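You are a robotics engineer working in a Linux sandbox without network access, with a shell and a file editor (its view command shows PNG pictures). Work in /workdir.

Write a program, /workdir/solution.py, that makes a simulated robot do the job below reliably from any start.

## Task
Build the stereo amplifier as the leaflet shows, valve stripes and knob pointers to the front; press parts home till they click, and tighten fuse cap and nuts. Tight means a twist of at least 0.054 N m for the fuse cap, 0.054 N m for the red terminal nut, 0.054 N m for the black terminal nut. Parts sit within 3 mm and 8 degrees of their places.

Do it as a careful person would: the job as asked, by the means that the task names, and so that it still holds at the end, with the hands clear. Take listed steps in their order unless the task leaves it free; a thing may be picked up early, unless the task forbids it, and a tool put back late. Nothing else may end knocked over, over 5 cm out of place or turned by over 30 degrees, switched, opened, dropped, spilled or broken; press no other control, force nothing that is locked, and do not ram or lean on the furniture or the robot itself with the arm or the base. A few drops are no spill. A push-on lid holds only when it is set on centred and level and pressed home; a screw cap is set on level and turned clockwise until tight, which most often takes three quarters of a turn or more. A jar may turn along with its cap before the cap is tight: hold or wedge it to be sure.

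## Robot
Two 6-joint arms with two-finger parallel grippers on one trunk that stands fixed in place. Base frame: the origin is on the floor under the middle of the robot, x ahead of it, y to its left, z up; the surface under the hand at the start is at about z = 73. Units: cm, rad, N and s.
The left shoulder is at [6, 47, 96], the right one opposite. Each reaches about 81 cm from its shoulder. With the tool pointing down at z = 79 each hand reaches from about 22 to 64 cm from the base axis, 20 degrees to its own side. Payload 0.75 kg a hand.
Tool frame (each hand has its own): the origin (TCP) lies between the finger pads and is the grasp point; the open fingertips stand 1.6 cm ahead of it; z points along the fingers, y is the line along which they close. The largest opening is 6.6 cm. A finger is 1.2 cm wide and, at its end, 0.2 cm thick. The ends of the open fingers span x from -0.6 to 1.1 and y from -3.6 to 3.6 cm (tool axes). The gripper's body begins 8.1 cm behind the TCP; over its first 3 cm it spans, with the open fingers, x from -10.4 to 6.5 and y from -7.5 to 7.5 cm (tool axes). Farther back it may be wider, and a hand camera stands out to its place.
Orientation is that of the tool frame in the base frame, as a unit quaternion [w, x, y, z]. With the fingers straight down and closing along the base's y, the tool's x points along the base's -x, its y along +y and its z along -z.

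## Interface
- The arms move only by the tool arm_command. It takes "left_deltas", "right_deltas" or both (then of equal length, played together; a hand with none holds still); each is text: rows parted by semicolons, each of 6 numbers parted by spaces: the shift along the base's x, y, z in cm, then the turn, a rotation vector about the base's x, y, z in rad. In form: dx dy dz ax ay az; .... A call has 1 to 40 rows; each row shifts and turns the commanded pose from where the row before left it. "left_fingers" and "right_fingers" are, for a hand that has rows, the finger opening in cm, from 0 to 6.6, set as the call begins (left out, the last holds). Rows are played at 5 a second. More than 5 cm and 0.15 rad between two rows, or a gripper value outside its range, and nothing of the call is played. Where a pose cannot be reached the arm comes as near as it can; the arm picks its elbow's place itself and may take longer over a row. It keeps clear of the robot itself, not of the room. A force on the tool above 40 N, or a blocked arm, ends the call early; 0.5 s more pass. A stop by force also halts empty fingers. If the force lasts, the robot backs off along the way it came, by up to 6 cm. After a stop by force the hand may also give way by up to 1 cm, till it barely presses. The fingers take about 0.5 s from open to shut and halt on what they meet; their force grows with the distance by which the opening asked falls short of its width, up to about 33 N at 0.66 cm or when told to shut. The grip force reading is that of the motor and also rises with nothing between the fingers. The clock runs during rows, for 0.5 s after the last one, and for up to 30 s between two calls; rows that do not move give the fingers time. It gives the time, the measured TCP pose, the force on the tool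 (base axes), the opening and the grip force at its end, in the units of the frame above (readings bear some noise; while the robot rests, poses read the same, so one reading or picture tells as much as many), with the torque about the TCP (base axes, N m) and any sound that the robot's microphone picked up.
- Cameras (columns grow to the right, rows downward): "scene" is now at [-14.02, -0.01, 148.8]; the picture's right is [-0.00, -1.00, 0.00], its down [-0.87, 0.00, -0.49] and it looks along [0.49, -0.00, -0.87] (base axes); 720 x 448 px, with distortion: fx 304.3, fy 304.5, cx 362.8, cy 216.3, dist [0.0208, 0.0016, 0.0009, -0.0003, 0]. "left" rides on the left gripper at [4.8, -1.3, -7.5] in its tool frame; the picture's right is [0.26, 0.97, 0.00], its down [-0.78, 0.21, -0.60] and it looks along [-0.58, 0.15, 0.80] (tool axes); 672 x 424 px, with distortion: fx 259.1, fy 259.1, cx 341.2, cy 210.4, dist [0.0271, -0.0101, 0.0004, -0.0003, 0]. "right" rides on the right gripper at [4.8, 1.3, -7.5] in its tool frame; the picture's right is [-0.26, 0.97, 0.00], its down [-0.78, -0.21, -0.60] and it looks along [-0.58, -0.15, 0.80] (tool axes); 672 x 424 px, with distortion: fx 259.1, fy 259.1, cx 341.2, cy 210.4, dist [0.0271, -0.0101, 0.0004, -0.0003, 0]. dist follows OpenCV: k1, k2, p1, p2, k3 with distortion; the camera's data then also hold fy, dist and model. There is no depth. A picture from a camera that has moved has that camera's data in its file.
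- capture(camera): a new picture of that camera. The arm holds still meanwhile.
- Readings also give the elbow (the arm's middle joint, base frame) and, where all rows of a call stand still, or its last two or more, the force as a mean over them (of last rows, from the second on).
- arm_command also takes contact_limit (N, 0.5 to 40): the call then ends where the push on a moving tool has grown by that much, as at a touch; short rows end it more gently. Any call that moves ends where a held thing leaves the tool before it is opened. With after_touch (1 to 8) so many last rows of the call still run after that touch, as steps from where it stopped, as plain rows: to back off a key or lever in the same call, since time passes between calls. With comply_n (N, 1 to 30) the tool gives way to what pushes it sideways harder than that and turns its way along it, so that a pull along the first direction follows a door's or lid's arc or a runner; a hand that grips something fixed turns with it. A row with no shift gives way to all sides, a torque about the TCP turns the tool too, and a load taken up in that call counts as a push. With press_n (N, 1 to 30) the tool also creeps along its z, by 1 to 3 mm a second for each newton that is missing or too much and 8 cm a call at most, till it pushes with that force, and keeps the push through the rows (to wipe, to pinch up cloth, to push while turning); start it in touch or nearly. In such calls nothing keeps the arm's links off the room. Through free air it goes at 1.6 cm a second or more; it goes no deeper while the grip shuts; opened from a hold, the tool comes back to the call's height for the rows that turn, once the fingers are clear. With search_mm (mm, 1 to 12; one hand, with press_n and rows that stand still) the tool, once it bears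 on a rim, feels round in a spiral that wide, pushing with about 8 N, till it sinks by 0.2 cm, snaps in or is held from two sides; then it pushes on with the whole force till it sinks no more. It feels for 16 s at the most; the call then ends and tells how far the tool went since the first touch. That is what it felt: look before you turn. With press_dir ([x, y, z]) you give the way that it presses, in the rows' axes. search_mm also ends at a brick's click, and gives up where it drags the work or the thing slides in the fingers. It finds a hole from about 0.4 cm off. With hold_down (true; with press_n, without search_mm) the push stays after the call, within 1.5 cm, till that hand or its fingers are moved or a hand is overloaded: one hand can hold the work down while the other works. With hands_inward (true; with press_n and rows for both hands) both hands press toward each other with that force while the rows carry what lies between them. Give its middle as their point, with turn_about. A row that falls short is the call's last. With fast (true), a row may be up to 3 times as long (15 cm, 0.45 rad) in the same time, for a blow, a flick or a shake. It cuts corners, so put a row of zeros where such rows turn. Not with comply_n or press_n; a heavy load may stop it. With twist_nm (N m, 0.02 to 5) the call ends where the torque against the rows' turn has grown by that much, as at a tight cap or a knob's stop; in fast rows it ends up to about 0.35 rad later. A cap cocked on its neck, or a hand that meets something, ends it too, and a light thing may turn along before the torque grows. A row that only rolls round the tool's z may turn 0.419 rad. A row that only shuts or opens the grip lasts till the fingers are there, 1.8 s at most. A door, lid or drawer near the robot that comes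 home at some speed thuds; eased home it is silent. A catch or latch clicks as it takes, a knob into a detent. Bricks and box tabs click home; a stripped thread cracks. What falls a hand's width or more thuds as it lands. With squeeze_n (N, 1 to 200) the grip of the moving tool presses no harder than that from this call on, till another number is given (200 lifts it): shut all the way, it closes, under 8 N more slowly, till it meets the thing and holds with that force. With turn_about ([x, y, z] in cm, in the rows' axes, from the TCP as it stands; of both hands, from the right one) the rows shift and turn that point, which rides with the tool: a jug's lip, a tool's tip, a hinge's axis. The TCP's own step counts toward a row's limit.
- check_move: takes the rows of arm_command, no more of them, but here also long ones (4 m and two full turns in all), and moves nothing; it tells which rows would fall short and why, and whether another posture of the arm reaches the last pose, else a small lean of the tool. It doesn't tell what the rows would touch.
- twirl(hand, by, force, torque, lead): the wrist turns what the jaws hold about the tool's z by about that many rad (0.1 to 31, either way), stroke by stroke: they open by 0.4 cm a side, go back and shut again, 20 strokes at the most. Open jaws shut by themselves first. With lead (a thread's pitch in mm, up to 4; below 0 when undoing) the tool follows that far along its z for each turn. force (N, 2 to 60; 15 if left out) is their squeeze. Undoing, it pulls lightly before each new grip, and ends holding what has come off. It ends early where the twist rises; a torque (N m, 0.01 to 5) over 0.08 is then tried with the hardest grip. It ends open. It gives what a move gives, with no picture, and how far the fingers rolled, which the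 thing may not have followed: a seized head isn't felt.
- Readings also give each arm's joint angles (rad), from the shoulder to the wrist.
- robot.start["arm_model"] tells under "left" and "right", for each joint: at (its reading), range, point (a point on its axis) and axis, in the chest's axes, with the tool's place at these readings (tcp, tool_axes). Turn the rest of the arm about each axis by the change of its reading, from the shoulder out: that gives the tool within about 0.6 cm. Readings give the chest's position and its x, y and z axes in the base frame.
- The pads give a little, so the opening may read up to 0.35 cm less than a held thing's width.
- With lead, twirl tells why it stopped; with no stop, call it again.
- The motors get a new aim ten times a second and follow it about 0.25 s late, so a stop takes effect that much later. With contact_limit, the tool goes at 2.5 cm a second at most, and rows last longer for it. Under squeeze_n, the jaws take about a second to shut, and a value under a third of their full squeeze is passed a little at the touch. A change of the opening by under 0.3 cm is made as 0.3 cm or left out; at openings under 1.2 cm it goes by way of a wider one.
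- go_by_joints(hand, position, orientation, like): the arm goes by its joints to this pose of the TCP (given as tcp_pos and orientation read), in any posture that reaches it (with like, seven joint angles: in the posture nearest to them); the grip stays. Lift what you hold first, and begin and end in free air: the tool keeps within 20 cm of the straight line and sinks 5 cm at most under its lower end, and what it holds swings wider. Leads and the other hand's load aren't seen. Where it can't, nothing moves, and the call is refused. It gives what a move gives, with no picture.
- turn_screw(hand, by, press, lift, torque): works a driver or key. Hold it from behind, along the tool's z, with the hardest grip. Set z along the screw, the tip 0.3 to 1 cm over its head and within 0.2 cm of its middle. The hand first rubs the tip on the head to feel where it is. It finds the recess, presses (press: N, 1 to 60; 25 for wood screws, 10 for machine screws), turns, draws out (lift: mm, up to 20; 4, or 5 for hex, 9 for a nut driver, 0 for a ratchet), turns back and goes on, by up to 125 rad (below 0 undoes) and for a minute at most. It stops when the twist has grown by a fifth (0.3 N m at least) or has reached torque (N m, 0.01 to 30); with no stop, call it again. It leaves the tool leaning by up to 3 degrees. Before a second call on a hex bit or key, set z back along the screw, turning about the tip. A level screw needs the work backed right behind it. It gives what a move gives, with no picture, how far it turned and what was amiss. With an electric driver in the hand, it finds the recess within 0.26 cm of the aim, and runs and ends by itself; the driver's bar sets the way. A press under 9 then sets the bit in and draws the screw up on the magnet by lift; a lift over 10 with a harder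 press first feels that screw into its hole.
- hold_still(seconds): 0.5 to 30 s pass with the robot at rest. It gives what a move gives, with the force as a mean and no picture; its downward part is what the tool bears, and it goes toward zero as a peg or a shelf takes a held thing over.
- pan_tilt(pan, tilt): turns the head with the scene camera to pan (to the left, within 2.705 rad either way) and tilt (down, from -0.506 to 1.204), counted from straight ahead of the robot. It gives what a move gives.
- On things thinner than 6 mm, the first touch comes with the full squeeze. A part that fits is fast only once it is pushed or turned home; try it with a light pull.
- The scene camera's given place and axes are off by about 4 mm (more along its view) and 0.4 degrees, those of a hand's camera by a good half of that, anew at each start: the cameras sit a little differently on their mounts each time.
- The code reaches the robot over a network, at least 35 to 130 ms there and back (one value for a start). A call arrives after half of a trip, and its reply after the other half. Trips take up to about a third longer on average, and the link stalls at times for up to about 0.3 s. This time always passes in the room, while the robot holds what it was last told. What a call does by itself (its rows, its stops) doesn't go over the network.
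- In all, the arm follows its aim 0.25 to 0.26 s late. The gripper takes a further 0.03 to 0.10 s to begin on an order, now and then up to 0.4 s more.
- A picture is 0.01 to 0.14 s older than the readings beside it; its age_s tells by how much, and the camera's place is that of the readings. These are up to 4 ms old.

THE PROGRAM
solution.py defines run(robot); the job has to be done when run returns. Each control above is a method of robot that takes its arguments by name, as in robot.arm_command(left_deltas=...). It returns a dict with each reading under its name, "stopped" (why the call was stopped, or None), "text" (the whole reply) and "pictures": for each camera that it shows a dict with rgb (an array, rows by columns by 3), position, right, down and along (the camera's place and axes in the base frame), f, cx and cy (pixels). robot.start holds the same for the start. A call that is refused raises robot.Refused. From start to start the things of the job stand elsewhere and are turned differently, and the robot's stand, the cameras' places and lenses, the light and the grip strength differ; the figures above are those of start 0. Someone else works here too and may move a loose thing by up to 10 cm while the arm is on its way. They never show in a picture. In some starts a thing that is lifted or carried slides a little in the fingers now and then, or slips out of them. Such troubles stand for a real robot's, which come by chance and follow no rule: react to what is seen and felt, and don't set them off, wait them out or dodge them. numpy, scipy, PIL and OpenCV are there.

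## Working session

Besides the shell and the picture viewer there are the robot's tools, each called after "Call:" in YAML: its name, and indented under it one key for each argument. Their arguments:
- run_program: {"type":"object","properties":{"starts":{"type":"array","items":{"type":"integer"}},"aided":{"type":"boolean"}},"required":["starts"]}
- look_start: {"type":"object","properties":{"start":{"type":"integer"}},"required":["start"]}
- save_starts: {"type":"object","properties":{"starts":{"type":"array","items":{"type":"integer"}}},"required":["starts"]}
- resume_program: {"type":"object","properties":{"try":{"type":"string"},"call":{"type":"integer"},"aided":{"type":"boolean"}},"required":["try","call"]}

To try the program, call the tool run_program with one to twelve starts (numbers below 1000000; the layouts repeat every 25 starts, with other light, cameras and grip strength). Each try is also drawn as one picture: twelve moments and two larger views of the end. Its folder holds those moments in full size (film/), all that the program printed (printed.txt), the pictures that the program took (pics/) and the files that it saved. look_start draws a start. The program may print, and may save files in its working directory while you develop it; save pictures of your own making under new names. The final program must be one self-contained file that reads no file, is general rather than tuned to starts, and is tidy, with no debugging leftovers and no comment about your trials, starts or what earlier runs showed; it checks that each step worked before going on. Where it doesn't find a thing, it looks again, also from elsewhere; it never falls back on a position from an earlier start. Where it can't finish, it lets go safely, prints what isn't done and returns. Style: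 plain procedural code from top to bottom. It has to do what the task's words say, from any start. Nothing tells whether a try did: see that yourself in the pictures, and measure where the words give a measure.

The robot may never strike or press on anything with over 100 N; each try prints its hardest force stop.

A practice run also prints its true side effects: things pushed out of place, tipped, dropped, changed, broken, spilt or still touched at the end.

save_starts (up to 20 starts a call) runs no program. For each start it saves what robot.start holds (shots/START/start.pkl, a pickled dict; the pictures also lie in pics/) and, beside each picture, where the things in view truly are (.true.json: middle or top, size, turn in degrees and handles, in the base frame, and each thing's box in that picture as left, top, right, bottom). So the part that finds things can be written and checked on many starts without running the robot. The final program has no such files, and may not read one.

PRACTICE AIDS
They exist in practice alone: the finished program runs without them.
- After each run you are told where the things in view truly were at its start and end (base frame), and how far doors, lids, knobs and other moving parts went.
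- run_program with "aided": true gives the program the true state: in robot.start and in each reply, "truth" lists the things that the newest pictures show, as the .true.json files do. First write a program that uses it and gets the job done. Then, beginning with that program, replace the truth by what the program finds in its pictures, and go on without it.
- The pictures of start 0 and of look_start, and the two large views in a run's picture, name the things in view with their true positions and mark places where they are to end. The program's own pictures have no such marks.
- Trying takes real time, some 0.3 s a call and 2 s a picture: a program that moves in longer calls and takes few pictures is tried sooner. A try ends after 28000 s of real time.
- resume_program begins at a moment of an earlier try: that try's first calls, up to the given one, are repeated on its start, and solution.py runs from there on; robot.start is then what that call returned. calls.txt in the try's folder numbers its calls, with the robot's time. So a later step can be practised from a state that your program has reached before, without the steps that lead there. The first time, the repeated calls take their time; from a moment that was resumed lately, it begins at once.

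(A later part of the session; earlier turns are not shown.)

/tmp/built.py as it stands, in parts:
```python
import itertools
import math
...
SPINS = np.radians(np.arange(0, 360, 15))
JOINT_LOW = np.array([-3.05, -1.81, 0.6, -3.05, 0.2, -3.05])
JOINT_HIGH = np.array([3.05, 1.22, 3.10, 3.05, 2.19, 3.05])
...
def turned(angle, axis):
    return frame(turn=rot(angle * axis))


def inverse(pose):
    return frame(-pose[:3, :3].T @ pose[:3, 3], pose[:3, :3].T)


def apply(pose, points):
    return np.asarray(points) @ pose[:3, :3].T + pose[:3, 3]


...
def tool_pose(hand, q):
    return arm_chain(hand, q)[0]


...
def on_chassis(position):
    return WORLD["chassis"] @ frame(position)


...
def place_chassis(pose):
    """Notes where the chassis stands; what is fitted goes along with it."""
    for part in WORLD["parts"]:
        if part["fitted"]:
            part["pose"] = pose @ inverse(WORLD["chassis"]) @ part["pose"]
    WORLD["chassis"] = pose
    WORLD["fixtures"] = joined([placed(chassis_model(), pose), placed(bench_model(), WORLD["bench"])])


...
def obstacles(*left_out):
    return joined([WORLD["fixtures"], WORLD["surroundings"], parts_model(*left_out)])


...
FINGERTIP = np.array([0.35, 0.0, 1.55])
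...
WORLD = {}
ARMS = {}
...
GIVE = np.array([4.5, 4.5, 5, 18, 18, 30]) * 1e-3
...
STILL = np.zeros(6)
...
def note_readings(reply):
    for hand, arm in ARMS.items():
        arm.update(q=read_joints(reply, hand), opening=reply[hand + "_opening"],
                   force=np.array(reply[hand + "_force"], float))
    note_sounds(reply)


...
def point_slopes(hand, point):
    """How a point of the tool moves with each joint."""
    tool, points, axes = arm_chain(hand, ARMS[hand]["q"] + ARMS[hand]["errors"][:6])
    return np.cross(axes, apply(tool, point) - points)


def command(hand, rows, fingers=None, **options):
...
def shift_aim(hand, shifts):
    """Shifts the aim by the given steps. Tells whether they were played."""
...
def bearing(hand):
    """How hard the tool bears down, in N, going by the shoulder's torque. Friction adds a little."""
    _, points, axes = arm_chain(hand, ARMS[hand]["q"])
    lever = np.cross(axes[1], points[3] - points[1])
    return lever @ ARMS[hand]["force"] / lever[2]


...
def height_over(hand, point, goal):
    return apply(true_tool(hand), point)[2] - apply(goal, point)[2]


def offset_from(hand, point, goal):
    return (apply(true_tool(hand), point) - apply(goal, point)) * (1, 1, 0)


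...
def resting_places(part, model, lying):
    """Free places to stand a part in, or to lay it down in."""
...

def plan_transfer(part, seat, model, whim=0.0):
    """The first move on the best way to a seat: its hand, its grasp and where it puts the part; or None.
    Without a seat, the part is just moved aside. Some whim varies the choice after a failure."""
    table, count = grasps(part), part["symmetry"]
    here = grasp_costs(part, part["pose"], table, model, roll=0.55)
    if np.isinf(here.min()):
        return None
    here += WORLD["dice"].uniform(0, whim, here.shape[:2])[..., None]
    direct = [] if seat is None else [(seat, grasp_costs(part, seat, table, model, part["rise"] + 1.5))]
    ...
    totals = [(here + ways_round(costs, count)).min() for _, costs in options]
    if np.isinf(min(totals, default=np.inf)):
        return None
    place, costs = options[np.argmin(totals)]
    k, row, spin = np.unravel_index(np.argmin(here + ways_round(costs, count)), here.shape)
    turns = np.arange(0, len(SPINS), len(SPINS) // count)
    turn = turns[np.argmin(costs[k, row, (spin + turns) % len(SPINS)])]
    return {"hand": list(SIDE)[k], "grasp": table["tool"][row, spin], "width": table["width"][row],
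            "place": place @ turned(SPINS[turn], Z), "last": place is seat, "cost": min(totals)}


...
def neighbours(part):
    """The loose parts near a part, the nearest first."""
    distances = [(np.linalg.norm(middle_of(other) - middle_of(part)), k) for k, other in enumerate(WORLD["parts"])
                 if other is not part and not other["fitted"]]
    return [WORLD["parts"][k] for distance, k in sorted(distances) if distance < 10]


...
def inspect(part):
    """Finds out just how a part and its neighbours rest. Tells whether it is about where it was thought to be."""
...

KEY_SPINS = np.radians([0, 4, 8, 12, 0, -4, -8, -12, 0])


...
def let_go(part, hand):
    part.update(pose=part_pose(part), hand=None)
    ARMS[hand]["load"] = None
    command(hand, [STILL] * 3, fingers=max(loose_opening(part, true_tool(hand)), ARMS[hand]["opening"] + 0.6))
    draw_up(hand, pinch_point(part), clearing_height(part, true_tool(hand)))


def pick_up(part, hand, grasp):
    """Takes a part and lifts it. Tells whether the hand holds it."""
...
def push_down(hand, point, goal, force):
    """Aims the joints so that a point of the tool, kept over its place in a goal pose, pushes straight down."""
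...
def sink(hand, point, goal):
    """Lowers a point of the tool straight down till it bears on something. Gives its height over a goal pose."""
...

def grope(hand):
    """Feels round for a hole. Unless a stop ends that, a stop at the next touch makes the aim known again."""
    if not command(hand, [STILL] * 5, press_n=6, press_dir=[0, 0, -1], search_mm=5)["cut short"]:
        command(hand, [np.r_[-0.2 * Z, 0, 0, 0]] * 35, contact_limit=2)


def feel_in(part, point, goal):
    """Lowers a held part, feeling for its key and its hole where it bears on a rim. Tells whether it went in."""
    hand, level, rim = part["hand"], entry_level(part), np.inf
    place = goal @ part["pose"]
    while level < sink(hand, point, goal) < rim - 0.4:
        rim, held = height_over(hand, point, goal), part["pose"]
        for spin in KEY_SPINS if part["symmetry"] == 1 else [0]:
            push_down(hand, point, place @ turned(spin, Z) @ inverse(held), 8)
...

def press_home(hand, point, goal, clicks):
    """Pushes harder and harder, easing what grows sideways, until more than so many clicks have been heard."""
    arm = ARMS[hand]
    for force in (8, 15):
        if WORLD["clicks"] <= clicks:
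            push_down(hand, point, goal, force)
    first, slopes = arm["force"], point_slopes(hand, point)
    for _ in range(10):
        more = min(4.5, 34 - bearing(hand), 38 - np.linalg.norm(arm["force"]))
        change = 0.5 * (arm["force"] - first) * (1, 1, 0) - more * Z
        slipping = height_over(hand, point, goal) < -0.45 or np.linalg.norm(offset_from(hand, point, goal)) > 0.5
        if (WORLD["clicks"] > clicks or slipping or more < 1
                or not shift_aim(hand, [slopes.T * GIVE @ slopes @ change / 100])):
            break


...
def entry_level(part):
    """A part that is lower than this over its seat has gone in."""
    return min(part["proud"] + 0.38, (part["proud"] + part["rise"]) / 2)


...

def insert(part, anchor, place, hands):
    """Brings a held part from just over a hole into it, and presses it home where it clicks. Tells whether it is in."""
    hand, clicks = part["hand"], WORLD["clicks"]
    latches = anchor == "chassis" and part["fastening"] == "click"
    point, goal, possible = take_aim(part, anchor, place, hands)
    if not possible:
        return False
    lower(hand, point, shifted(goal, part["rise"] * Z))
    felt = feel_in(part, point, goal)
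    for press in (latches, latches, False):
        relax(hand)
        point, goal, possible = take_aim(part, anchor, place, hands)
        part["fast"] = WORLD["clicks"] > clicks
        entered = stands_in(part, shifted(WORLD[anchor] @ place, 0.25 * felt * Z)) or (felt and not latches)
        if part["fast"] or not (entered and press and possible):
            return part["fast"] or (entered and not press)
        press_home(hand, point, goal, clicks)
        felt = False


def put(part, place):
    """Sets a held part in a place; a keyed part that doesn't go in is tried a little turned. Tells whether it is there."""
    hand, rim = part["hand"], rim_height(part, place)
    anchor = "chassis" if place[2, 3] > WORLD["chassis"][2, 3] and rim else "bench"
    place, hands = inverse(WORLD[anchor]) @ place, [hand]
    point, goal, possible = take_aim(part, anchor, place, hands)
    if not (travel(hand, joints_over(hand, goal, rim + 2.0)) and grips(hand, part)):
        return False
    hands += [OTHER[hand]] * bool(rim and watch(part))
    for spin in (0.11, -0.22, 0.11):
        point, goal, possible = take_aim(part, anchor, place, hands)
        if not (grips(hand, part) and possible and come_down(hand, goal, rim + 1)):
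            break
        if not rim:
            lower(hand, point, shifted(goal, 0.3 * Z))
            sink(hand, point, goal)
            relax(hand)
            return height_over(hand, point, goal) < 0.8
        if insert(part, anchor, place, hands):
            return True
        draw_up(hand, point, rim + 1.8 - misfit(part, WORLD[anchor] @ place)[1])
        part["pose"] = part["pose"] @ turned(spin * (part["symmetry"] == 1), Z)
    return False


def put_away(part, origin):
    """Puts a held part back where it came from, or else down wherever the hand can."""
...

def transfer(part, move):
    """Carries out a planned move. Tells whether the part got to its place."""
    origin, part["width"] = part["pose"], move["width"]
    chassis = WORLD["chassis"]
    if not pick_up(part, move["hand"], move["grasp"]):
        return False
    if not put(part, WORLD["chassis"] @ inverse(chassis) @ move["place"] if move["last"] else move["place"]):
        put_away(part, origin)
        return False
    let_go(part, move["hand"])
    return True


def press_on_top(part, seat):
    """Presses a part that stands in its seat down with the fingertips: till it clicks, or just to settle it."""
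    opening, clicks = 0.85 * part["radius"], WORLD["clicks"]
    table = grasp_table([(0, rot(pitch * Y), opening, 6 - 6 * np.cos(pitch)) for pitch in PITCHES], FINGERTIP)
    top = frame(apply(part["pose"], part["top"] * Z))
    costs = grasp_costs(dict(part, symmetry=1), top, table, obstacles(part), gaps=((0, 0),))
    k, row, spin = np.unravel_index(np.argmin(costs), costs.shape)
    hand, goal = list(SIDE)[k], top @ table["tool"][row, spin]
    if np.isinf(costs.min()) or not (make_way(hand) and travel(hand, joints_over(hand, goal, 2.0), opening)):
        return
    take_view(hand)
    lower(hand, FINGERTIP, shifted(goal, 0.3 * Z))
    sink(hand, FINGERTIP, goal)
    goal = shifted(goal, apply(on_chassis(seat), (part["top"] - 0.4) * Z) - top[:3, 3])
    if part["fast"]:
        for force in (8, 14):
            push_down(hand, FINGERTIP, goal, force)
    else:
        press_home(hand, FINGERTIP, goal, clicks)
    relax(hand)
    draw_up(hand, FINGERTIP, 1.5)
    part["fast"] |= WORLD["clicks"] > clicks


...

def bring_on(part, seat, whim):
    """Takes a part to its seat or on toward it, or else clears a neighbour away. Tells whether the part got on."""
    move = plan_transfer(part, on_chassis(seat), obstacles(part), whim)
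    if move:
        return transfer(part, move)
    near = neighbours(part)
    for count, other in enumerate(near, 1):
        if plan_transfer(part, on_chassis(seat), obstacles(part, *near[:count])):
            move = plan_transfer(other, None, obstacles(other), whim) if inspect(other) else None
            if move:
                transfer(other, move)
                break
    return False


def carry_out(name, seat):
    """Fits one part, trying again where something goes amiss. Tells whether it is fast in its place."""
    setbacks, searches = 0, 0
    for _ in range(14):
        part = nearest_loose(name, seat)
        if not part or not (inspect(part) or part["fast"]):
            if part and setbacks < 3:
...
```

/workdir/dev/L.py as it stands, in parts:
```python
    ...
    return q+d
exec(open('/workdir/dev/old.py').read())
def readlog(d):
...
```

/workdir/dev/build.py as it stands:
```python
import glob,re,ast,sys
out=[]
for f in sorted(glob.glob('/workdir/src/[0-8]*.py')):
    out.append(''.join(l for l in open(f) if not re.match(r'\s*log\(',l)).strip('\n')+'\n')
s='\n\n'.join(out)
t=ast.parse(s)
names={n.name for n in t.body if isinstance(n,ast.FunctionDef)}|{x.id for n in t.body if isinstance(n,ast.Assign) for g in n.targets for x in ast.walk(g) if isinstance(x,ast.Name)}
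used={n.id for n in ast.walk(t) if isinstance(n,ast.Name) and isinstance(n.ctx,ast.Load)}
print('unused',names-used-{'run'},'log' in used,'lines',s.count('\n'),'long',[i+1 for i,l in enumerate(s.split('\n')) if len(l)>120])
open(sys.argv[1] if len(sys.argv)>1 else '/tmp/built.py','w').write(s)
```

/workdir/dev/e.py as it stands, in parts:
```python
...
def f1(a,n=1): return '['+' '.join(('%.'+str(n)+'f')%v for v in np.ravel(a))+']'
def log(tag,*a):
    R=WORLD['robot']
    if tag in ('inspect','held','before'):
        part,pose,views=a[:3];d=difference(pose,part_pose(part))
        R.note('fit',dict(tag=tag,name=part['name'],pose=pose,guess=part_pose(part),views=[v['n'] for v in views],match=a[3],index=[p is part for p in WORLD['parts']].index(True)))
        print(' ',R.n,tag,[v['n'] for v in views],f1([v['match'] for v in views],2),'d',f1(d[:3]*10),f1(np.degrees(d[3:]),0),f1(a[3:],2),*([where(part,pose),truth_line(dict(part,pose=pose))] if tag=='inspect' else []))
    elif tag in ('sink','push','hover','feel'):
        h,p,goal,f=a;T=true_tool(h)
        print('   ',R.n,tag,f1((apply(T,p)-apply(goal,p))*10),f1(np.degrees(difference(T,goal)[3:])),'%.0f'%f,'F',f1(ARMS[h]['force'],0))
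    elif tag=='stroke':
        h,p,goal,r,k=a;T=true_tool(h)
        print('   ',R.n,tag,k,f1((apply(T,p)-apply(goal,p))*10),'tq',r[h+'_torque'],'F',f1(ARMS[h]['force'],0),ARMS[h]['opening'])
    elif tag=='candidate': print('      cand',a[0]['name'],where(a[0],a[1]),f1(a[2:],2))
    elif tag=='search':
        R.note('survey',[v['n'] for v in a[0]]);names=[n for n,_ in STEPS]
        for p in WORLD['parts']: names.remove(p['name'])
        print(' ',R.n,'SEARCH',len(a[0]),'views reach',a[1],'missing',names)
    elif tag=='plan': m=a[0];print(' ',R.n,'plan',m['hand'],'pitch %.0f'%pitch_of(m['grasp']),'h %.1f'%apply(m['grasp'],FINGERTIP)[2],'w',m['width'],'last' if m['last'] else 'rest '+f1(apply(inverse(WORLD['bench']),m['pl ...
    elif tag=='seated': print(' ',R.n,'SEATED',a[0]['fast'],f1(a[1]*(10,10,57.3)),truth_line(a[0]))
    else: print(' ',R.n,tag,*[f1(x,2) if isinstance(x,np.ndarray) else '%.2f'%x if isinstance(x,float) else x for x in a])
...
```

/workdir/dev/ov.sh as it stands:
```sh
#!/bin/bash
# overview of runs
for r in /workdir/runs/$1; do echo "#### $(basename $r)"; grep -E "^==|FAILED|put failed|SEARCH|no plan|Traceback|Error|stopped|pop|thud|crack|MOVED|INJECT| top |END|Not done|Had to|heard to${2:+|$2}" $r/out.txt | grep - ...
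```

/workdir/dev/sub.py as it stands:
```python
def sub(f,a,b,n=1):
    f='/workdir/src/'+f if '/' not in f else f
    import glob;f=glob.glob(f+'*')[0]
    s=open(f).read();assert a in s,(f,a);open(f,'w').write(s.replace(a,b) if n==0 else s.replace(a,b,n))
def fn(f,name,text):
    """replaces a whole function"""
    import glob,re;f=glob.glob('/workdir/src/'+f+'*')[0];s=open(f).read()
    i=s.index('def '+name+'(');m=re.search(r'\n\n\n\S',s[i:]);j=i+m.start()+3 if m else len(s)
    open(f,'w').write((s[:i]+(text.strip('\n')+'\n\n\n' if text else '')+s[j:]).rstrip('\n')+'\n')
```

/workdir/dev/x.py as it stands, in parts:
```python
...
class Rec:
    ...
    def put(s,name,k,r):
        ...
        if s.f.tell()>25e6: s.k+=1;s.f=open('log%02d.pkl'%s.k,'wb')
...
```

```bash
cd /workdir/dev
cat > /tmp/ed.py <<'E'
import sys;sys.path.insert(0,'/workdir/dev')
from sub import *
sub('00','import itertools','import contextlib\nimport itertools')
fn('65','grope','''
def grope(hand):
    """Feels round for a hole. As that leaves the arm's aim unknown, it is then set anew where the arm stands."""
    arm, robot = ARMS[hand], WORLD["robot"]
    command(hand, [STILL] * 5, press_n=6, press_dir=[0, 0, -1], search_mm=5)
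    arm["aim"] = arm["q"] + arm["slack"].mean(0)
    pose = tool_pose(hand, arm["aim"])
    orientation = np.roll(Rotation.from_matrix(pose[:3, :3]).as_quat(), 1)
    if np.all((JOINT_LOW < arm["aim"]) & (arm["aim"] < JOINT_HIGH)):
        with contextlib.suppress(robot.Refused):
            note_readings(robot.go_by_joints(hand=hand, position=pose[:3, 3].tolist(), orientation=orientation.tolist(),
                                             like=np.insert(arm["aim"], 2, 0).tolist()))
''')
fn('65','feel_in','''
def feel_in(part, point, goal, spins):
    """Lowers a held part. Where it bears on a rim, it is tried at the given spins, and then feels round for its hole.
    Tells whether it went in."""
    hand, level, rim = part["hand"], entry_level(part), np.inf
    place = goal @ part["pose"]
    while level < sink(hand, point, goal) < rim - 0.4:
        rim, held = height_over(hand, point, goal), part["pose"]
        for spin in np.radians(spins):
            push_down(hand, point, place @ turned(spin, Z) @ inverse(held), 5 if spin else 7)
            if height_over(hand, point, goal) < max(rim - 0.3, level):
                part["pose"] = held @ turned(-spin, Z)
                break
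        else:
            grope(hand)
            log("feel", hand, point, goal, bearing(hand))
        spins = [0]
    return height_over(hand, point, goal) <= level
''')
sub('65','''KEY_SPINS = np.radians([0, 4, 8, 12, 0, -4, -8, -12, 0])
''','''# The tries to get a keyed part in, in degrees: how far it is turned beforehand, and its spins on the rim.
TO_AND_FRO = (0, 4, 8, 12, 0, -4, -8, -12, 0)
KEYED_TRIES = ((0, [0]), (0, TO_AND_FRO), (6, [0]), (-12, [0]), (6, TO_AND_FRO))
PLAIN_TRIES = ((0, [0]),) * 4
''')
fn('65','press_home','''
def press_home(hand, point, goal, clicks, lowest, highest):
    """Pushes harder and harder, easing what grows sideways, until more than so many clicks have been heard.
    Gives up where the tool slips aside, or is not between the given heights over a goal pose."""
    arm, slopes = ARMS[hand], point_slopes(hand, point)
    for k in range(12):
        more = min(4.5, 34 - bearing(hand), 38 - np.linalg.norm(arm["force"]))
        if k < 2:
            push_down(hand, point, goal, 8 + 7 * k)
            first = arm["force"]
        else:
            change = 0.5 * (arm["force"] - first) * (1, 1, 0) - more * Z
            if more < 1 or not shift_aim(hand, [slopes.T * GIVE @ slopes @ change / 100]):
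                break
            log("push", hand, point, goal, bearing(hand))
        if (WORLD["clicks"] > clicks or not lowest < height_over(hand, point, goal) < highest
                or np.linalg.norm(offset_from(hand, point, goal)) > 0.35):
            break
''')
sub('65','press_home(hand, point, goal, clicks)\n        felt = False','press_home(hand, point, goal, clicks, height_over(hand, point, goal) - 0.5, part["rise"] - 0.1)\n        felt = False')
sub('65','press_home(hand, FINGERTIP, goal, clicks)','press_home(hand, FINGERTIP, goal, clicks, -0.9, np.inf)')
sub('65','(part["top"] - 0.4) * Z)','part["top"] * Z)')
sub('65','def insert(part, anchor, place, hands):','def insert(part, anchor, place, hands, spins):')
sub('65','felt = feel_in(part, point, goal)','felt = feel_in(part, point, goal, spins)')
sub('65','"""Sets a held part in a place; a keyed part that doesn\'t go in is tried a little turned. Tells whether it is there."""','"""Sets a held part in a place. Tells whether it is there."""')
sub('65','''    for spin in (0.11, -0.22, 0.11):
''','''    for turn, spins in KEYED_TRIES if part["symmetry"] == 1 and anchor == "chassis" else PLAIN_TRIES:
        part["pose"] = part["pose"] @ turned(np.radians(turn), Z)
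''')
sub('65','if insert(part, anchor, place, hands):','if insert(part, anchor, place, hands, spins):')
sub('65','''        part["pose"] = part["pose"] @ turned(spin * (part["symmetry"] == 1), Z)
''','')
sub('62','''        part["pose"] = pose
        if margin > 15:''','''        part.update(pose=pose, margin=margin)
        if margin > 15:''')
fn('80','bring_on','''
def bring_on(part, seat, whim):
    """Takes a part to its seat or on toward it, or else clears a neighbour away. Tells whether the part got on.
    A valve that lies on its stripe is first stood in its rack."""
    model, move = obstacles(part), None
    if part["name"].endswith("valve") and part["pose"][2, 2] < 0.9 and part["margin"] < 8:
        for hole in resting_places(part, model, False):
            move = move or plan_transfer(dict(part, symmetry=len(SPINS)), hole, model, whim)
    move = move or plan_transfer(part, on_chassis(seat), model, whim)
    if move:
        return transfer(part, move)
    log("no plan")
    near = neighbours(part)
    for count, other in enumerate(near, 1):
        if plan_transfer(part, on_chassis(seat), obstacles(part, *near[:count])):
            move = plan_transfer(other, None, obstacles(other), whim) if inspect(other) else None
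            if move:
                transfer(other, move)
                break
    return False
''')
fn('65','transfer','''
def transfer(part, move):
    """Carries out a planned move. Tells whether the part got to its place."""
    origin, part["width"] = part["pose"], move["width"]
    log("plan", move)
    if not pick_up(part, move["hand"], move["grasp"]):
        return False
    if not put(part, move["place"]):
        log("put failed")
        put_away(part, origin)
        return False
    let_go(part, move["hand"])
    return True
''')
sub('60',''', "last": place is seat, "cost": min(totals)}''','}')
sub('/workdir/dev/e.py',"""'last' if m['last'] else 'rest '+f1(apply(inverse(WORLD['bench']),m['place'][:3,3])),'%.1f'%m['cost'])""","""'to '+f1(apply(inverse(WORLD['bench']),m['place'][:3,3])))""")
E
python /tmp/ed.py; grep -n "def wrap" -A3 ../src/10*; grep -n "def on_level" -A6 ../src/*; grep -n "wrap(\|on_level" *.py | cut -d: -f1 | sort -u | tr '\n' ' '; python build.py; awk 'length>120{print FILENAME": "$0}' ../src/*.py; sed -n '/^def take_view/,$p' ../src/55*
```

```text
22:def wrap(angle):
23-    return (angle + np.pi) % (2 * np.pi) - np.pi
24-
25-
../src/20_camera.py:36:def on_level(view, pixels, height):
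../src/20_camera.py-37-    """Where the lines of sight through pixels meet a level plane."""
../src/20_camera.py-38-    ways, eye = rays(view, pixels), view["pose"][:3, 3]
../src/20_camera.py-39-    return eye + ways * (height - eye[2]) / np.minimum(ways[..., 2:], -1e-3)
../src/20_camera.py-40-
../src/20_camera.py-41-
../src/20_camera.py-42-def sample(image, pixels):
e.py vy.py unused {'wrap', 'on_level'} False lines 2274 long [484, 538, 1363, 2244]
../src/40_bench.py:     return joined([placed(room_around, WORLD["bench"]), box(DECK_EDGE[0] - 30, 0, 70, DECK_EDGE[1], 60, 122, SHINY)] + feet)
../src/42_parts.py:     "fuse cap": kind([rod(0, 2.48, 0.97, BLACK), rod(-0.005, 0.1, 0.6, HOLE)], 0.97, (1.6, 1.0, 2.0), 0.7, 0.35, "screw"),
../src/56_fit.py:     """A part's pose near a guess, whichever way round it is; its match; and by how much that way round beats any other."""
../src/80_job.py:             if (part["fast"] or part["fastening"] == "loose") and np.all(off < (0.8 + 0.1 * min(setbacks, 2)) * ALLOWED):
def take_view(hand):
    """A picture from a hand, placed by the bench's edges; it also refines the arm's calibration."""
    arm = ARMS[hand]
    reply = WORLD["robot"].capture(camera=hand)
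    note_sounds(reply)
    view = make_view(reply["pictures"][hand])
    arm["local error"] = np.eye(4)
    guess, slopes = camera_slopes(hand, arm["q"])
    doubt = slopes @ arm["doubt"] @ slopes.T + VIEW_DOUBT
    blur = view["f"][0] * math.sqrt(np.trace(doubt[3:, 3:]) + np.trace(doubt[:3, :3]) / 400)
    view.update(pose=guess, hand=hand)
    mark_robot(view)
    if blur > 15:
        roughly_align(view, WORLD["fixtures"], true_tool(hand)[:3, 3])
    spans = [span for span in (14, 9, 6, 4) if span < 3 * blur] + [2.5]
    told = align(view, WORLD["fixtures"], parts_model(), spans, doubt * (4 if blur > 3 else 1))
    if blur < 6 and WORLD["parts"] and follow_chassis(view):
        view["pose"] = guess
        follow_chassis(view)
        told = align(view, WORLD["fixtures"], parts_model(), spans, doubt)
    view["match"] = told["match"]
    if told["match"] < 0.45:
        view["pose"] = guess
    elif len(arm["sightings"]) < 40 and all(np.abs(arm["q"] - old["q"]).max() > 0.15 for old in arm["sightings"]):
        arm["sightings"].append(dict(told, q=arm["q"]))
        estimate_errors(hand)
    arm["local error"] = view["pose"] @ inverse(camera_slopes(hand, arm["q"])[0])
    return view


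def eyes_around(target, distances, elevations):
    """Places from which to look at a target."""
    distance, up, around = (a.ravel() for a in np.meshgrid(distances, np.radians(elevations), SPINS))
    return target + (distance * [np.cos(up) * np.cos(around), np.cos(up) * np.sin(around), np.sin(up)]).T


def share_seen(model, points, eyes):
    """For each eye, the share of the points that the model leaves in sight."""
    return np.mean([cast(model, point, eyes - point)[1] > np.linalg.norm(eyes - point, axis=1)
                    for point in points], 0)


def look_from(hand, target, eyes, costs, novelty=0.0):
    """Points a hand's camera at a target from the cheapest place that it can get to. Tells whether it could."""
    arm, mount = ARMS[hand], camera_mount(hand)
    sights = pointing(CLEAR_SIGHTS @ mount[:3, :3].T)
    holds = np.array([[rot(roll * Z) @ sight.T for roll in SPINS[::2]] for sight in sights])
    tools = np.tile(np.eye(4), (len(eyes),) + holds.shape[:2] + (1, 1))
    tools[..., :3, :3] = pointing(target - eyes)[:, None, None] @ holds
    tools[..., :3, 3] = eyes[:, None, None] - tools[..., :3, :3] @ mount[:3, 3]
    q = joints_for(hand, tools, 0.1)
    costs = costs[:, None, None] + SIGHT_COSTS[:, None] + 0.3 * posture_cost(q) + 0.1 * np.abs(q - arm["q"]).max(-1)
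    for told in arm["sightings"] if novelty else []:
        costs += novelty * np.exp(-np.sum(((q - told["q"]) * (2, 2, 2, 1.5, 1.5, 0.6)) ** 2, -1) / 2)
    order = np.argsort(np.nan_to_num(costs, nan=np.inf), axis=None)[:np.isfinite(costs).sum()]
    model, tries = all_obstacles(hand), 0
    for some in np.array_split(order, 1 + len(order) // 200):
        balls = moved_balls(tools.reshape(-1, 4, 4)[some], SHUT_HAND + WIDE_OPEN * HAND_SPREAD)
        for k in some[room(model, balls, 2).min(-1, initial=2) > 1.3][:3]:
            if travel(hand, q.reshape(-1, 6)[k], WIDE_OPEN):
                return True
            tries += 1
        if tries > 8:
            break
    return False


def find_bench():
    """Finds the chassis, and with it the mat and the racks, with the head's camera."""
    model = joined([chassis_model(), bench_model()])
    eye = np.array([-40.0, 0, 70])
    ways = unit(np.mgrid[-17:18:1.2, -48:48:1.2, MAT_LEVEL:0:10].reshape(3, -1).T - eye)
    first, depth, normal = cast(model, eye, ways)
    points, colours = eye + ways * depth[:, None], shaded(model, first, normal)
    for pan, tilt in ((0, 0.9), (0.3, 0.8), (-0.3, 0.8)):
        WORLD["robot"].pan_tilt(pan=pan, tilt=tilt)
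        view = make_view(WORLD["robot"].capture(camera="scene")["pictures"]["scene"])
        bench = frame((46, 0, TABLE_HEIGHT - TABLE_LEVEL))
        for step, count in ((2.5, 9), (1.0, 2), (0.4, 2)):
            span = range(-count, count + 1)
            moves = [nudged(bench, step * np.array([i, j, 0, 0, 0, 0.03 * k]))
                     for i in span for j in span for k in range(-2, 3)]
            bench = best_likeness(view, points, colours, moves)
        stated = view["pose"]
        told = align(view, placed(model, bench), None, (4, 3, 2), np.diag(np.repeat([1.0, 0.01], 3) ** 2))
        if told["match"] > 0.3:
            bench = stated @ inverse(view["pose"]) @ bench
            WORLD["bench"] = frame((*bench[:2, 3], TABLE_HEIGHT - TABLE_LEVEL), rot(rotvec(bench) * Z))
            place_chassis(WORLD["bench"])
            WORLD["surroundings"] = surroundings_model()
            return True
    return False
```

Call:
run_program:
  starts: [3,4,5,7,8,10,11,13,14,16]
  aided: true

```text
start 3: the program ran to its end; ended at 3298 s after 1901 calls; force stops 0; side effects: none; picture: runs/029_start3/film.png
truly, at the start (base frame, cm): cartridge fuse middle [45.7, -25.5, 75.6], turned -90.0 degrees; output valve middle [45.7, 49.0, 78.9], turned -115.0 degrees; rectifier valve middle [45.7, 34.0, 79.4], turned -70.0 degrees; output valve middle [45.7, 41.5, 78.9], turned -55.0 degrees; small driver valve middle [45.7, -13.0, 77.3], turned -75.0 degrees; valve shield middle [32.4, -15.6, 75.4], turned -70.0 degrees; smoothing capacitor middle [37.0, 42.1, 75.5], turned 16.0 degrees; output transformer middle [32.2, 52.3, 76.6], turned 89.0 degrees; pointer knob middle [27.7, 43.5, 75.0], turned -50.0 degrees; small driver valve middle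 [45.7, -19.5, 77.3], turned -120.0 degrees; valve shield middle [39.5, -21.9, 75.4], turned -36.0 degrees; smoothing capacitor middle [25.1, 24.4, 75.5], turned -25.0 degrees; output transformer middle [53.2, -37.0, 75.6], turned 39.0 degrees; pointer knob middle [29.4, 36.8, 75.0], turned -156.0 degrees; red terminal nut middle [30.5, -21.7, 74.8], turned -33.0 degrees; black terminal nut middle [31.5, -33.6, 74.8], turned -44.0 degrees
truly, at the end (base frame, cm): output valve middle [38.4, 20.5, 84.0], turned -90.0 degrees; rectifier valve middle [38.4, 10.0, 84.5], turned -90.0 degrees; output valve middle [38.4, -0.5, 84.0], turned -90.0 degrees; valve shield middle [35.8, 15.2, 82.4], turned -117.0 degrees; smoothing capacitor middle [45.4, 17.0, 82.1], turned 128.0 degrees; output transformer middle [45.4, 23.3, 82.5], turned 91.0 degrees; pointer knob middle [32.4, 19.7, 80.6], turned -92.0 degrees; valve shield middle [35.8, 4.6, 82.4], turned -62.0 degrees; smoothing capacitor middle [45.4, 3.0, 82.1], turned 139.0 degrees; output transformer middle [45.4, -3.3, 82.5], turned -90.0 degrees; pointer knob middle [32.4, 0.1, 80.6], turned -93.0 degrees; red terminal nut middle [36.6, 24.9, 80.8], turned -138.0 degrees; black terminal nut middle [32.0, 24.9, 80.8], turned 24.0 degrees; fuse cap middle [32.0, 9.9, 81.6], turned -146.0 degrees; pilot lamp jewel middle [34.2, -5.1, 80.4], turned -50.0 degrees; amplifier chassis middle [39.2, 10.0, 79.8], turned -90.0 degrees

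start 4: the program ran to its end; ended at 3307 s after 1916 calls; force stops 1, the hardest at 40 N; side effects: none; picture: runs/029_start4/film.png
truly, at the start (base frame, cm): cartridge fuse middle [55.7, -35.5, 75.6], turned -90.0 degrees; output valve middle [55.7, 39.0, 78.9], turned -115.0 degrees; rectifier valve middle [55.7, 24.0, 79.4], turned -70.0 degrees; output valve middle [55.7, 31.5, 78.9], turned -55.0 degrees; small driver valve middle [55.7, -23.0, 77.3], turned -75.0 degrees; valve shield middle [34.8, -9.9, 75.4], turned -137.0 degrees; smoothing capacitor middle [35.4, 4.4, 75.5], turned 72.0 degrees; output transformer middle [46.5, 44.5, 76.6], turned 90.0 degrees; pointer knob middle [36.6, 32.0, 75.0], turned 175.0 degrees; small driver valve middle [55.7, -29.5, 77.3], turned -120.0 degrees; valve shield middle [35.2, -19.5, 75.4], turned -57.0 degrees; smoothing capacitor middle [44.9, 22.1, 75.5], turned -69.0 degrees; output transformer middle [64.4, -40.7, 76.3], turned 0.0 degrees; pointer knob middle [37.7, 25.5, 75.0], turned -145.0 degrees; red terminal nut middle [51.4, -34.0, 74.8], turned 66.0 degrees; black terminal nut middle [34.0, -48.1, 73.8], turned 135.0 degrees
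truly, at the end (base frame, cm): output valve middle [48.3, 10.6, 84.0], turned -89.0 degrees; rectifier valve middle [48.3, 0.1, 84.5], turned -90.0 degrees; output valve middle [48.3, -10.4, 84.0], turned -90.0 degrees; valve shield middle [45.7, 5.4, 82.4], turned -177.0 degrees; smoothing capacitor middle [55.3, -6.9, 82.1], turned -118.0 degrees; output transformer middle [55.3, 13.4, 82.5], turned 90.0 degrees; pointer knob middle [42.4, 9.9, 80.6], turned -90.0 degrees; valve shield middle [45.7, -5.2, 82.4], turned 131.0 degrees; smoothing capacitor middle [55.3, 7.1, 82.1], turned 102.0 degrees; output transformer middle [55.3, -13.2, 82.5], turned -90.0 degrees; pointer knob middle [42.4, -9.7, 80.6], turned -90.0 degrees; red terminal nut middle [46.5, 15.1, 80.8], turned 130.0 degrees; black terminal nut middle [41.9, 15.1, 80.8], turned 140.0 degrees; fuse cap middle [41.9, 0.1, 81.6], turned -79.0 degrees; pilot lamp jewel middle [44.1, -14.9, 80.4], turned 165.0 degrees

start 5: the program ran to its end; ended at 3460 s after 1893 calls; force stops 0; side effects: none; picture: runs/029_start5/film.png
truly, at the start (base frame, cm): cartridge fuse middle [45.7, -25.5, 75.6], turned -90.0 degrees; output valve middle [45.7, 49.0, 78.9], turned -115.0 degrees; rectifier valve middle [45.7, 34.0, 79.4], turned -70.0 degrees; output valve middle [45.7, 41.5, 78.9], turned -55.0 degrees; small driver valve middle [45.7, -13.0, 77.3], turned -75.0 degrees; valve shield middle [40.9, -24.3, 75.4], turned 48.0 degrees; smoothing capacitor middle [36.7, 39.0, 76.9], turned -90.0 degrees; output transformer middle [23.4, 23.9, 76.6], turned 4.0 degrees; pointer knob middle [27.7, 43.5, 75.0], turned -50.0 degrees; small driver valve middle [45.7, -19.5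, 77.3], turned -120.0 degrees; valve shield middle [40.3, -12.5, 75.4], turned -31.0 degrees; smoothing capacitor middle [36.7, 32.5, 76.9], turned -90.0 degrees; output transformer middle [32.1, -36.7, 76.1], turned -90.0 degrees; pointer knob middle [27.7, 35.5, 75.0], turned -145.0 degrees; red terminal nut middle [24.4, -6.5, 74.8], turned 143.0 degrees; black terminal nut middle [42.2, -39.6, 73.8], turned 51.0 degrees
truly, at the end (base frame, cm): output valve middle [38.4, 20.5, 84.0], turned -90.0 degrees; rectifier valve middle [38.4, 10.0, 84.5], turned -90.0 degrees; output valve middle [38.4, -0.5, 84.0], turned -90.0 degrees; valve shield middle [35.8, 4.7, 82.4], turned 159.0 degrees; smoothing capacitor middle [45.4, 17.0, 82.1], turned 14.0 degrees; output transformer middle [45.4, 23.3, 82.5], turned 90.0 degrees; pointer knob middle [32.4, 19.8, 80.6], turned -89.0 degrees; valve shield middle [35.8, 15.3, 82.4], turned -135.0 degrees; smoothing capacitor middle [45.4, 3.0, 82.1], turned -29.0 degrees; output transformer middle [45.4, -3.3, 82.5], turned -90.0 degrees; pointer knob middle [32.4, 0.2, 80.6], turned -89.0 degrees; red terminal nut middle [36.6, 25.0, 80.8], turned -50.0 degrees; black terminal nut middle [32.0, 25.0, 80.8], turned -66.0 degrees; fuse cap middle [32.0, 10.0, 81.6], turned -127.0 degrees; pilot lamp jewel middle [34.2, -5.0, 80.4], turned -76.0 degrees; amplifier chassis middle [39.2, 10.0, 79.8], turned -90.0 degrees

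start 7: the program ran to its end; ended at 2989 s after 1723 calls; force stops 0; side effects: none; picture: runs/029_start7/film.png
truly, at the start (base frame, cm): cartridge fuse middle [60.7, -35.5, 75.6], turned -90.0 degrees; output valve middle [60.7, 39.0, 78.9], turned -115.0 degrees; rectifier valve middle [60.7, 24.0, 79.4], turned -70.0 degrees; output valve middle [60.7, 31.5, 78.9], turned -55.0 degrees; small driver valve middle [60.7, -23.0, 77.3], turned -75.0 degrees; valve shield middle [53.0, -22.4, 75.4], turned 83.0 degrees; smoothing capacitor middle [53.9, 30.9, 75.5], turned 50.0 degrees; output transformer middle [52.1, 42.7, 76.7], turned 90.0 degrees; pointer knob middle [42.7, 33.5, 75.0], turned -50.0 degrees; small driver valve middle [60.7, -29.5, 77.3], turned -120.0 degrees; valve shield middle [54.8, -30.5, 75.4], turned 41.0 degrees; smoothing capacitor middle [52.0, 24.2, 75.5], turned -7.0 degrees; output transformer middle [40.4, -41.8, 76.6], turned -98.0 degrees; pointer knob middle [42.7, 25.5, 75.0], turned -145.0 degrees; red terminal nut middle [47.1, -28.2, 74.8], turned -69.0 degrees; black terminal nut middle [48.3, -47.3, 73.8], turned -64.0 degrees
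truly, at the end (base frame, cm): output valve middle [53.4, 10.5, 84.0], turned -89.0 degrees; rectifier valve middle [53.4, 0.0, 84.5], turned -90.0 degrees; output valve middle [53.4, -10.5, 84.0], turned -89.0 degrees; valve shield middle [50.8, 5.3, 82.4], turned -180.0 degrees; smoothing capacitor middle [60.4, 7.0, 82.1], turned 178.0 degrees; output transformer middle [60.4, 13.3, 82.5], turned 90.0 degrees; pointer knob middle [47.4, 9.8, 80.6], turned -89.0 degrees; valve shield middle [50.8, -5.3, 82.4], turned 167.0 degrees; smoothing capacitor middle [60.4, -7.0, 82.1], turned -133.0 degrees; output transformer middle [60.4, -13.3, 82.5], turned -91.0 degrees; pointer knob middle [47.4, -9.8, 80.6], turned -90.0 degrees; red terminal nut middle [51.6, 15.0, 80.8], turned -98.0 degrees; black terminal nut middle [47.0, 15.0, 80.8], turned -80.0 degrees; fuse cap middle [47.0, 0.0, 81.6], turned -91.0 degrees; pilot lamp jewel middle [49.2, -15.0, 80.4], turned -158.0 degrees

start 8: the program ran to its end; ended at 3046 s after 1733 calls; force stops 0; side effects: none; picture: runs/029_start8/film.png
truly, at the start (base frame, cm): cartridge fuse middle [55.7, -35.5, 75.6], turned -90.0 degrees; output valve middle [55.7, 39.0, 78.9], turned -115.0 degrees; rectifier valve middle [55.7, 24.0, 79.4], turned -70.0 degrees; output valve middle [55.7, 31.5, 78.9], turned -55.0 degrees; small driver valve middle [55.7, -23.0, 77.3], turned -75.0 degrees; valve shield middle [45.6, -21.8, 75.4], turned -164.0 degrees; smoothing capacitor middle [45.4, 32.0, 75.5], turned -95.0 degrees; output transformer middle [64.2, 36.9, 76.3], turned 0.0 degrees; pointer knob middle [37.7, 33.5, 75.0], turned -50.0 degrees; small driver valve middle [55.7,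 -29.5, 77.3], turned -120.0 degrees; valve shield middle [47.0, -27.9, 75.4], turned -116.0 degrees; smoothing capacitor middle [34.9, 7.1, 75.5], turned -39.0 degrees; output transformer middle [27.2, -21.9, 76.2], turned -180.0 degrees; pointer knob middle [37.4, 26.6, 75.0], turned 178.0 degrees; red terminal nut middle [52.5, -35.3, 74.8], turned 122.0 degrees; black terminal nut middle [55.8, -46.9, 73.8], turned 29.0 degrees
truly, at the end (base frame, cm): output valve middle [48.4, 10.5, 84.0], turned -90.0 degrees; rectifier valve middle [48.4, 0.0, 84.5], turned -90.0 degrees; output valve middle [48.4, -10.5, 84.0], turned -91.0 degrees; valve shield middle [45.8, 5.3, 82.4], turned -151.0 degrees; smoothing capacitor middle [55.4, 7.0, 82.1], turned 80.0 degrees; output transformer middle [55.4, 13.3, 82.5], turned 90.0 degrees; pointer knob middle [42.4, 9.8, 80.6], turned -90.0 degrees; valve shield middle [45.8, -5.3, 82.4], turned -164.0 degrees; smoothing capacitor middle [55.4, -7.0, 82.1], turned 63.0 degrees; output transformer middle [55.4, -13.3, 82.5], turned -90.0 degrees; pointer knob middle [42.4, -9.8, 80.6], turned -93.0 degrees; red terminal nut middle [46.6, 15.0, 80.8], turned -172.0 degrees; black terminal nut middle [42.0, 15.0, 80.8], turned 32.0 degrees; fuse cap middle [42.0, 0.0, 81.6], turned -76.0 degrees; pilot lamp jewel middle [44.2, -15.0, 80.4], turned -63.0 degrees

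start 10: the program ran to its end; ended at 3029 s after 1693 calls; force stops 0; side effects: none; picture: runs/029_start10/film.png
truly, at the start (base frame, cm): cartridge fuse middle [45.7, -25.5, 75.6], turned -90.0 degrees; output valve middle [45.7, 49.0, 78.9], turned -115.0 degrees; rectifier valve middle [45.7, 34.0, 79.4], turned -70.0 degrees; output valve middle [45.7, 41.5, 78.9], turned -55.0 degrees; small driver valve middle [45.7, -13.0, 77.3], turned -75.0 degrees; valve shield middle [23.9, -20.4, 75.4], turned 98.0 degrees; smoothing capacitor middle [24.9, 18.2, 75.5], turned 66.0 degrees; output transformer middle [33.0, 52.8, 76.6], turned 93.0 degrees; pointer knob middle [27.7, 43.5, 75.0], turned -50.0 degrees; small driver valve middle [45.7, -19.5, 77.3], turned -120.0 degrees; valve shield middle [39.1, -22.5, 75.4], turned -89.0 degrees; smoothing capacitor middle [34.2, 34.3, 75.5], turned 45.0 degrees; output transformer middle [27.1, -30.6, 76.6], turned 3.0 degrees; pointer knob middle [27.7, 35.5, 75.0], turned -145.0 degrees; red terminal nut middle [25.7, -0.9, 74.8], turned -60.0 degrees; black terminal nut middle [57.2, -27.3, 73.8], turned -60.0 degrees
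truly, at the end (base frame, cm): output valve middle [38.4, 20.5, 84.0], turned -90.0 degrees; rectifier valve middle [38.4, 10.0, 84.5], turned -91.0 degrees; output valve middle [38.4, -0.5, 84.0], turned -90.0 degrees; valve shield middle [35.8, 15.3, 82.4], turned -134.0 degrees; smoothing capacitor middle [45.4, 17.0, 82.1], turned 145.0 degrees; output transformer middle [45.4, 23.3, 82.5], turned 90.0 degrees; pointer knob middle [32.4, 19.8, 80.6], turned -91.0 degrees; valve shield middle [35.8, 4.7, 82.4], turned -115.0 degrees; smoothing capacitor middle [45.4, 3.0, 82.1], turned -22.0 degrees; output transformer middle [45.4, -3.3, 82.5], turned -91.0 degrees; pointer knob middle [32.5, 0.2, 80.6], turned -90.0 degrees; red terminal nut middle [36.6, 25.0, 80.8], turned -95.0 degrees; black terminal nut middle [32.0, 25.0, 80.8], turned -82.0 degrees; fuse cap middle [32.0, 10.0, 81.6], turned -74.0 degrees; pilot lamp jewel middle [34.2, -5.0, 80.4], turned -131.0 degrees; amplifier chassis middle [39.2, 10.0, 79.8], turned -90.0 degrees

start 11: the program ran to its end; ended at 3986 s after 2133 calls; force stops 1, the hardest at 40 N; side effects: none; picture: runs/029_start11/film.png
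truly, at the start (base frame, cm): cartridge fuse middle [60.7, -35.5, 75.6], turned -90.0 degrees; output valve middle [60.7, 39.0, 78.9], turned -115.0 degrees; rectifier valve middle [60.7, 24.0, 79.4], turned -70.0 degrees; output valve middle [60.7, 31.5, 78.9], turned -55.0 degrees; small driver valve middle [60.7, -23.0, 77.3], turned -75.0 degrees; valve shield middle [42.3, -8.2, 75.4], turned 0.0 degrees; smoothing capacitor middle [39.4, 12.0, 75.5], turned -35.0 degrees; output transformer middle [33.6, 36.7, 76.4], turned 180.0 degrees; pointer knob middle [42.7, 33.5, 75.0], turned -50.0 degrees; small driver valve middle [60.7, -29.5, 77.3], turned -120.0 degrees; valve shield middle [39.8, -20.4, 75.4], turned -3.0 degrees; smoothing capacitor middle [40.3, 18.9, 75.5], turned -121.0 degrees; output transformer middle [49.5, -46.3, 76.2], turned -90.0 degrees; pointer knob middle [42.7, 25.5, 75.0], turned -145.0 degrees; red terminal nut middle [49.8, -31.9, 74.8], turned 86.0 degrees; black terminal nut middle [40.1, -47.3, 73.8], turned 99.0 degrees
truly, at the end (base frame, cm): output valve middle [53.5, 10.6, 84.0], turned -90.0 degrees; rectifier valve middle [53.4, 0.1, 84.5], turned -90.0 degrees; output valve middle [53.4, -10.4, 84.0], turned -90.0 degrees; small driver valve middle [50.8, 5.5, 82.3], turned -89.0 degrees; valve shield middle [42.4, -8.0, 75.4], turned -2.0 degrees; smoothing capacitor middle [60.4, -6.9, 82.1], turned 161.0 degrees; output transformer middle [33.2, 36.8, 76.3], turned 180.0 degrees; pointer knob middle [47.5, 9.9, 80.6], turned -90.0 degrees; small driver valve middle [50.8, -5.2, 82.3], turned -90.0 degrees; valve shield middle [39.8, -20.3, 75.4], turned -3.0 degrees; smoothing capacitor middle [60.4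, 7.1, 82.1], turned 109.0 degrees; output transformer middle [60.4, -13.2, 82.5], turned -91.0 degrees; pointer knob middle [47.5, -9.7, 80.6], turned -92.0 degrees; red terminal nut middle [51.7, 15.1, 80.8], turned 147.0 degrees; black terminal nut middle [47.1, 15.1, 80.8], turned 23.0 degrees; fuse cap middle [47.0, 0.1, 81.6], turned -168.0 degrees

start 13: the program ran to its end; ended at 3024 s after 1682 calls; force stops 0; side effects: none; picture: runs/029_start13/film.png
truly, at the start (base frame, cm): cartridge fuse middle [55.7, -35.5, 75.6], turned -90.0 degrees; rectifier valve middle [55.7, 24.0, 79.4], turned -70.0 degrees; output valve middle [55.7, 31.5, 78.9], turned -55.0 degrees; small driver valve middle [55.7, -23.0, 77.3], turned -75.0 degrees; valve shield middle [48.2, -21.9, 75.4], turned -47.0 degrees; smoothing capacitor middle [44.5, 30.5, 75.5], turned 62.0 degrees; output transformer middle [45.1, 42.2, 76.9], turned -170.0 degrees; pointer knob middle [37.7, 33.5, 75.0], turned -50.0 degrees; small driver valve middle [55.7, -29.5, 77.3], turned -120.0 degrees; valve shield middle [51.4, -27.9, 75.4], turned 0.0 degrees; smoothing capacitor middle [35.9, 16.3, 75.5], turned -91.0 degrees; output transformer middle [48.4, -45.9, 76.2], turned -89.0 degrees; pointer knob middle [37.7, 25.5, 75.0], turned -145.0 degrees; red terminal nut middle [34.1, -28.3, 74.8], turned 35.0 degrees; black terminal nut middle [26.1, -33.8, 73.8], turned -129.0 degrees; fuse cap middle [35.7, -35.6, 75.0], turned -4.0 degrees
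truly, at the end (base frame, cm): output valve middle [48.4, 10.5, 84.0], turned -90.0 degrees; rectifier valve middle [48.4, 0.0, 84.5], turned -91.0 degrees; output valve middle [48.4, -10.5, 84.0], turned -90.0 degrees; valve shield middle [45.8, -5.3, 82.4], turned -72.0 degrees; smoothing capacitor middle [55.4, 7.0, 82.1], turned 79.0 degrees; output transformer middle [55.4, 13.3, 82.5], turned 90.0 degrees; pointer knob middle [42.4, 9.8, 80.6], turned -89.0 degrees; valve shield middle [45.8, 5.3, 82.4], turned -168.0 degrees; smoothing capacitor middle [55.4, -7.0, 82.1], turned 156.0 degrees; output transformer middle [55.4, -13.3, 82.5], turned -90.0 degrees; pointer knob middle [42.4, -9.8, 80.6], turned -91.0 degrees; red terminal nut middle [46.6, 15.0, 80.8], turned 67.0 degrees; black terminal nut middle [42.0, 15.0, 80.8], turned 69.0 degrees; fuse cap middle [42.0, 0.0, 81.6], turned -167.0 degrees; pilot lamp jewel middle [44.2, -15.0, 80.4], turned -87.0 degrees

start 14: the program ran to its end; ended at 2971 s after 1713 calls; force stops 0; side effects: none; picture: runs/029_start14/film.png
truly, at the start (base frame, cm): cartridge fuse middle [45.7, -25.5, 75.6], turned -90.0 degrees; output valve middle [45.7, 49.0, 78.9], turned -115.0 degrees; rectifier valve middle [45.7, 34.0, 79.4], turned -70.0 degrees; output valve middle [45.7, 41.5, 78.9], turned -55.0 degrees; small driver valve middle [45.7, -13.0, 77.3], turned -75.0 degrees; valve shield middle [24.1, 2.9, 75.4], turned -86.0 degrees; smoothing capacitor middle [39.6, 39.7, 75.5], turned -95.0 degrees; output transformer middle [54.3, 46.1, 76.3], turned 0.0 degrees; pointer knob middle [28.8, 44.6, 75.0], turned 0.0 degrees; small driver valve middle [45.7, -19.5,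 77.3], turned -120.0 degrees; valve shield middle [35.9, -22.6, 75.4], turned -82.0 degrees; smoothing capacitor middle [34.6, 33.5, 75.5], turned -112.0 degrees; output transformer middle [40.3, -32.1, 76.9], turned 50.0 degrees; pointer knob middle [27.7, 35.5, 75.0], turned -145.0 degrees; red terminal nut middle [40.1, -22.0, 74.8], turned 92.0 degrees; black terminal nut middle [48.9, -29.8, 74.8], turned -81.0 degrees
truly, at the end (base frame, cm): output valve middle [38.4, 20.5, 84.0], turned -89.0 degrees; rectifier valve middle [38.4, 10.0, 84.5], turned -89.0 degrees; output valve middle [38.4, -0.5, 84.0], turned -90.0 degrees; valve shield middle [35.8, 15.3, 82.4], turned -173.0 degrees; smoothing capacitor middle [45.4, 3.0, 82.1], turned 163.0 degrees; output transformer middle [45.4, 23.3, 82.5], turned 90.0 degrees; pointer knob middle [32.4, 19.8, 80.6], turned -90.0 degrees; valve shield middle [35.8, 4.7, 82.4], turned -149.0 degrees; smoothing capacitor middle [45.4, 17.0, 82.1], turned 40.0 degrees; output transformer middle [45.4, -3.3, 82.5], turned 90.0 degrees; pointer knob middle [32.4, 0.2, 80.6], turned -91.0 degrees; red terminal nut middle [36.6, 25.0, 80.8], turned 15.0 degrees; black terminal nut middle [32.0, 25.0, 80.8], turned -141.0 degrees; fuse cap middle [32.0, 10.0, 81.6], turned -74.0 degrees; pilot lamp jewel middle [34.2, -5.0, 80.4], turned -49.0 degrees; amplifier chassis middle [39.2, 10.0, 79.8], turned -90.0 degrees

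start 16: the program ran to its end; ended at 3157 s after 1768 calls; force stops 0; side effects: none; picture: runs/029_start16/film.png
truly, at the start (base frame, cm): cartridge fuse middle [45.7, -25.5, 75.6], turned -90.0 degrees; output valve middle [45.7, 49.0, 78.9], turned -115.0 degrees; rectifier valve middle [45.7, 34.0, 79.4], turned -70.0 degrees; output valve middle [45.7, 41.5, 78.9], turned -55.0 degrees; small driver valve middle [45.7, -13.0, 77.3], turned -75.0 degrees; valve shield middle [38.2, -16.7, 75.4], turned -142.0 degrees; smoothing capacitor middle [32.3, 29.9, 75.5], turned -84.0 degrees; output transformer middle [31.3, 54.9, 76.5], turned 90.0 degrees; pointer knob middle [27.7, 43.5, 75.0], turned -50.0 degrees; small driver valve middle [45.7, -19.5, 77.3], turned -120.0 degrees; valve shield middle [24.9, -2.3, 75.4], turned -164.0 degrees; smoothing capacitor middle [26.0, 21.3, 75.5], turned 71.0 degrees; output transformer middle [47.2, -37.7, 76.1], turned -112.0 degrees; pointer knob middle [27.7, 35.5, 75.0], turned -145.0 degrees; red terminal nut middle [25.5, -23.5, 74.8], turned -154.0 degrees; black terminal nut middle [25.9, -32.0, 74.8], turned 55.0 degrees
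truly, at the end (base frame, cm): output valve middle [38.4, 20.5, 84.0], turned -89.0 degrees; rectifier valve middle [38.4, 10.0, 84.5], turned -90.0 degrees; output valve middle [38.4, -0.5, 84.0], turned -89.0 degrees; valve shield middle [35.8, 4.7, 82.4], turned -31.0 degrees; smoothing capacitor middle [45.4, 3.0, 82.1], turned -21.0 degrees; output transformer middle [45.4, 23.3, 82.5], turned 90.0 degrees; pointer knob middle [32.4, 19.7, 80.6], turned -90.0 degrees; valve shield middle [35.8, 15.3, 82.4], turned -116.0 degrees; smoothing capacitor middle [45.4, 17.0, 82.1], turned -175.0 degrees; output transformer middle [45.4, -3.3, 82.5], turned -90.0 degrees; pointer knob middle [32.4, 0.1, 80.6], turned -90.0 degrees; red terminal nut middle [36.6, 25.0, 80.8], turned 102.0 degrees; black terminal nut middle [32.0, 24.9, 80.8], turned 150.0 degrees; fuse cap middle [32.0, 9.9, 81.6], turned 120.0 degrees; pilot lamp jewel middle [34.2, -5.0, 80.4], turned -91.0 degrees; amplifier chassis middle [39.2, 10.0, 79.8], turned -90.0 degrees
```

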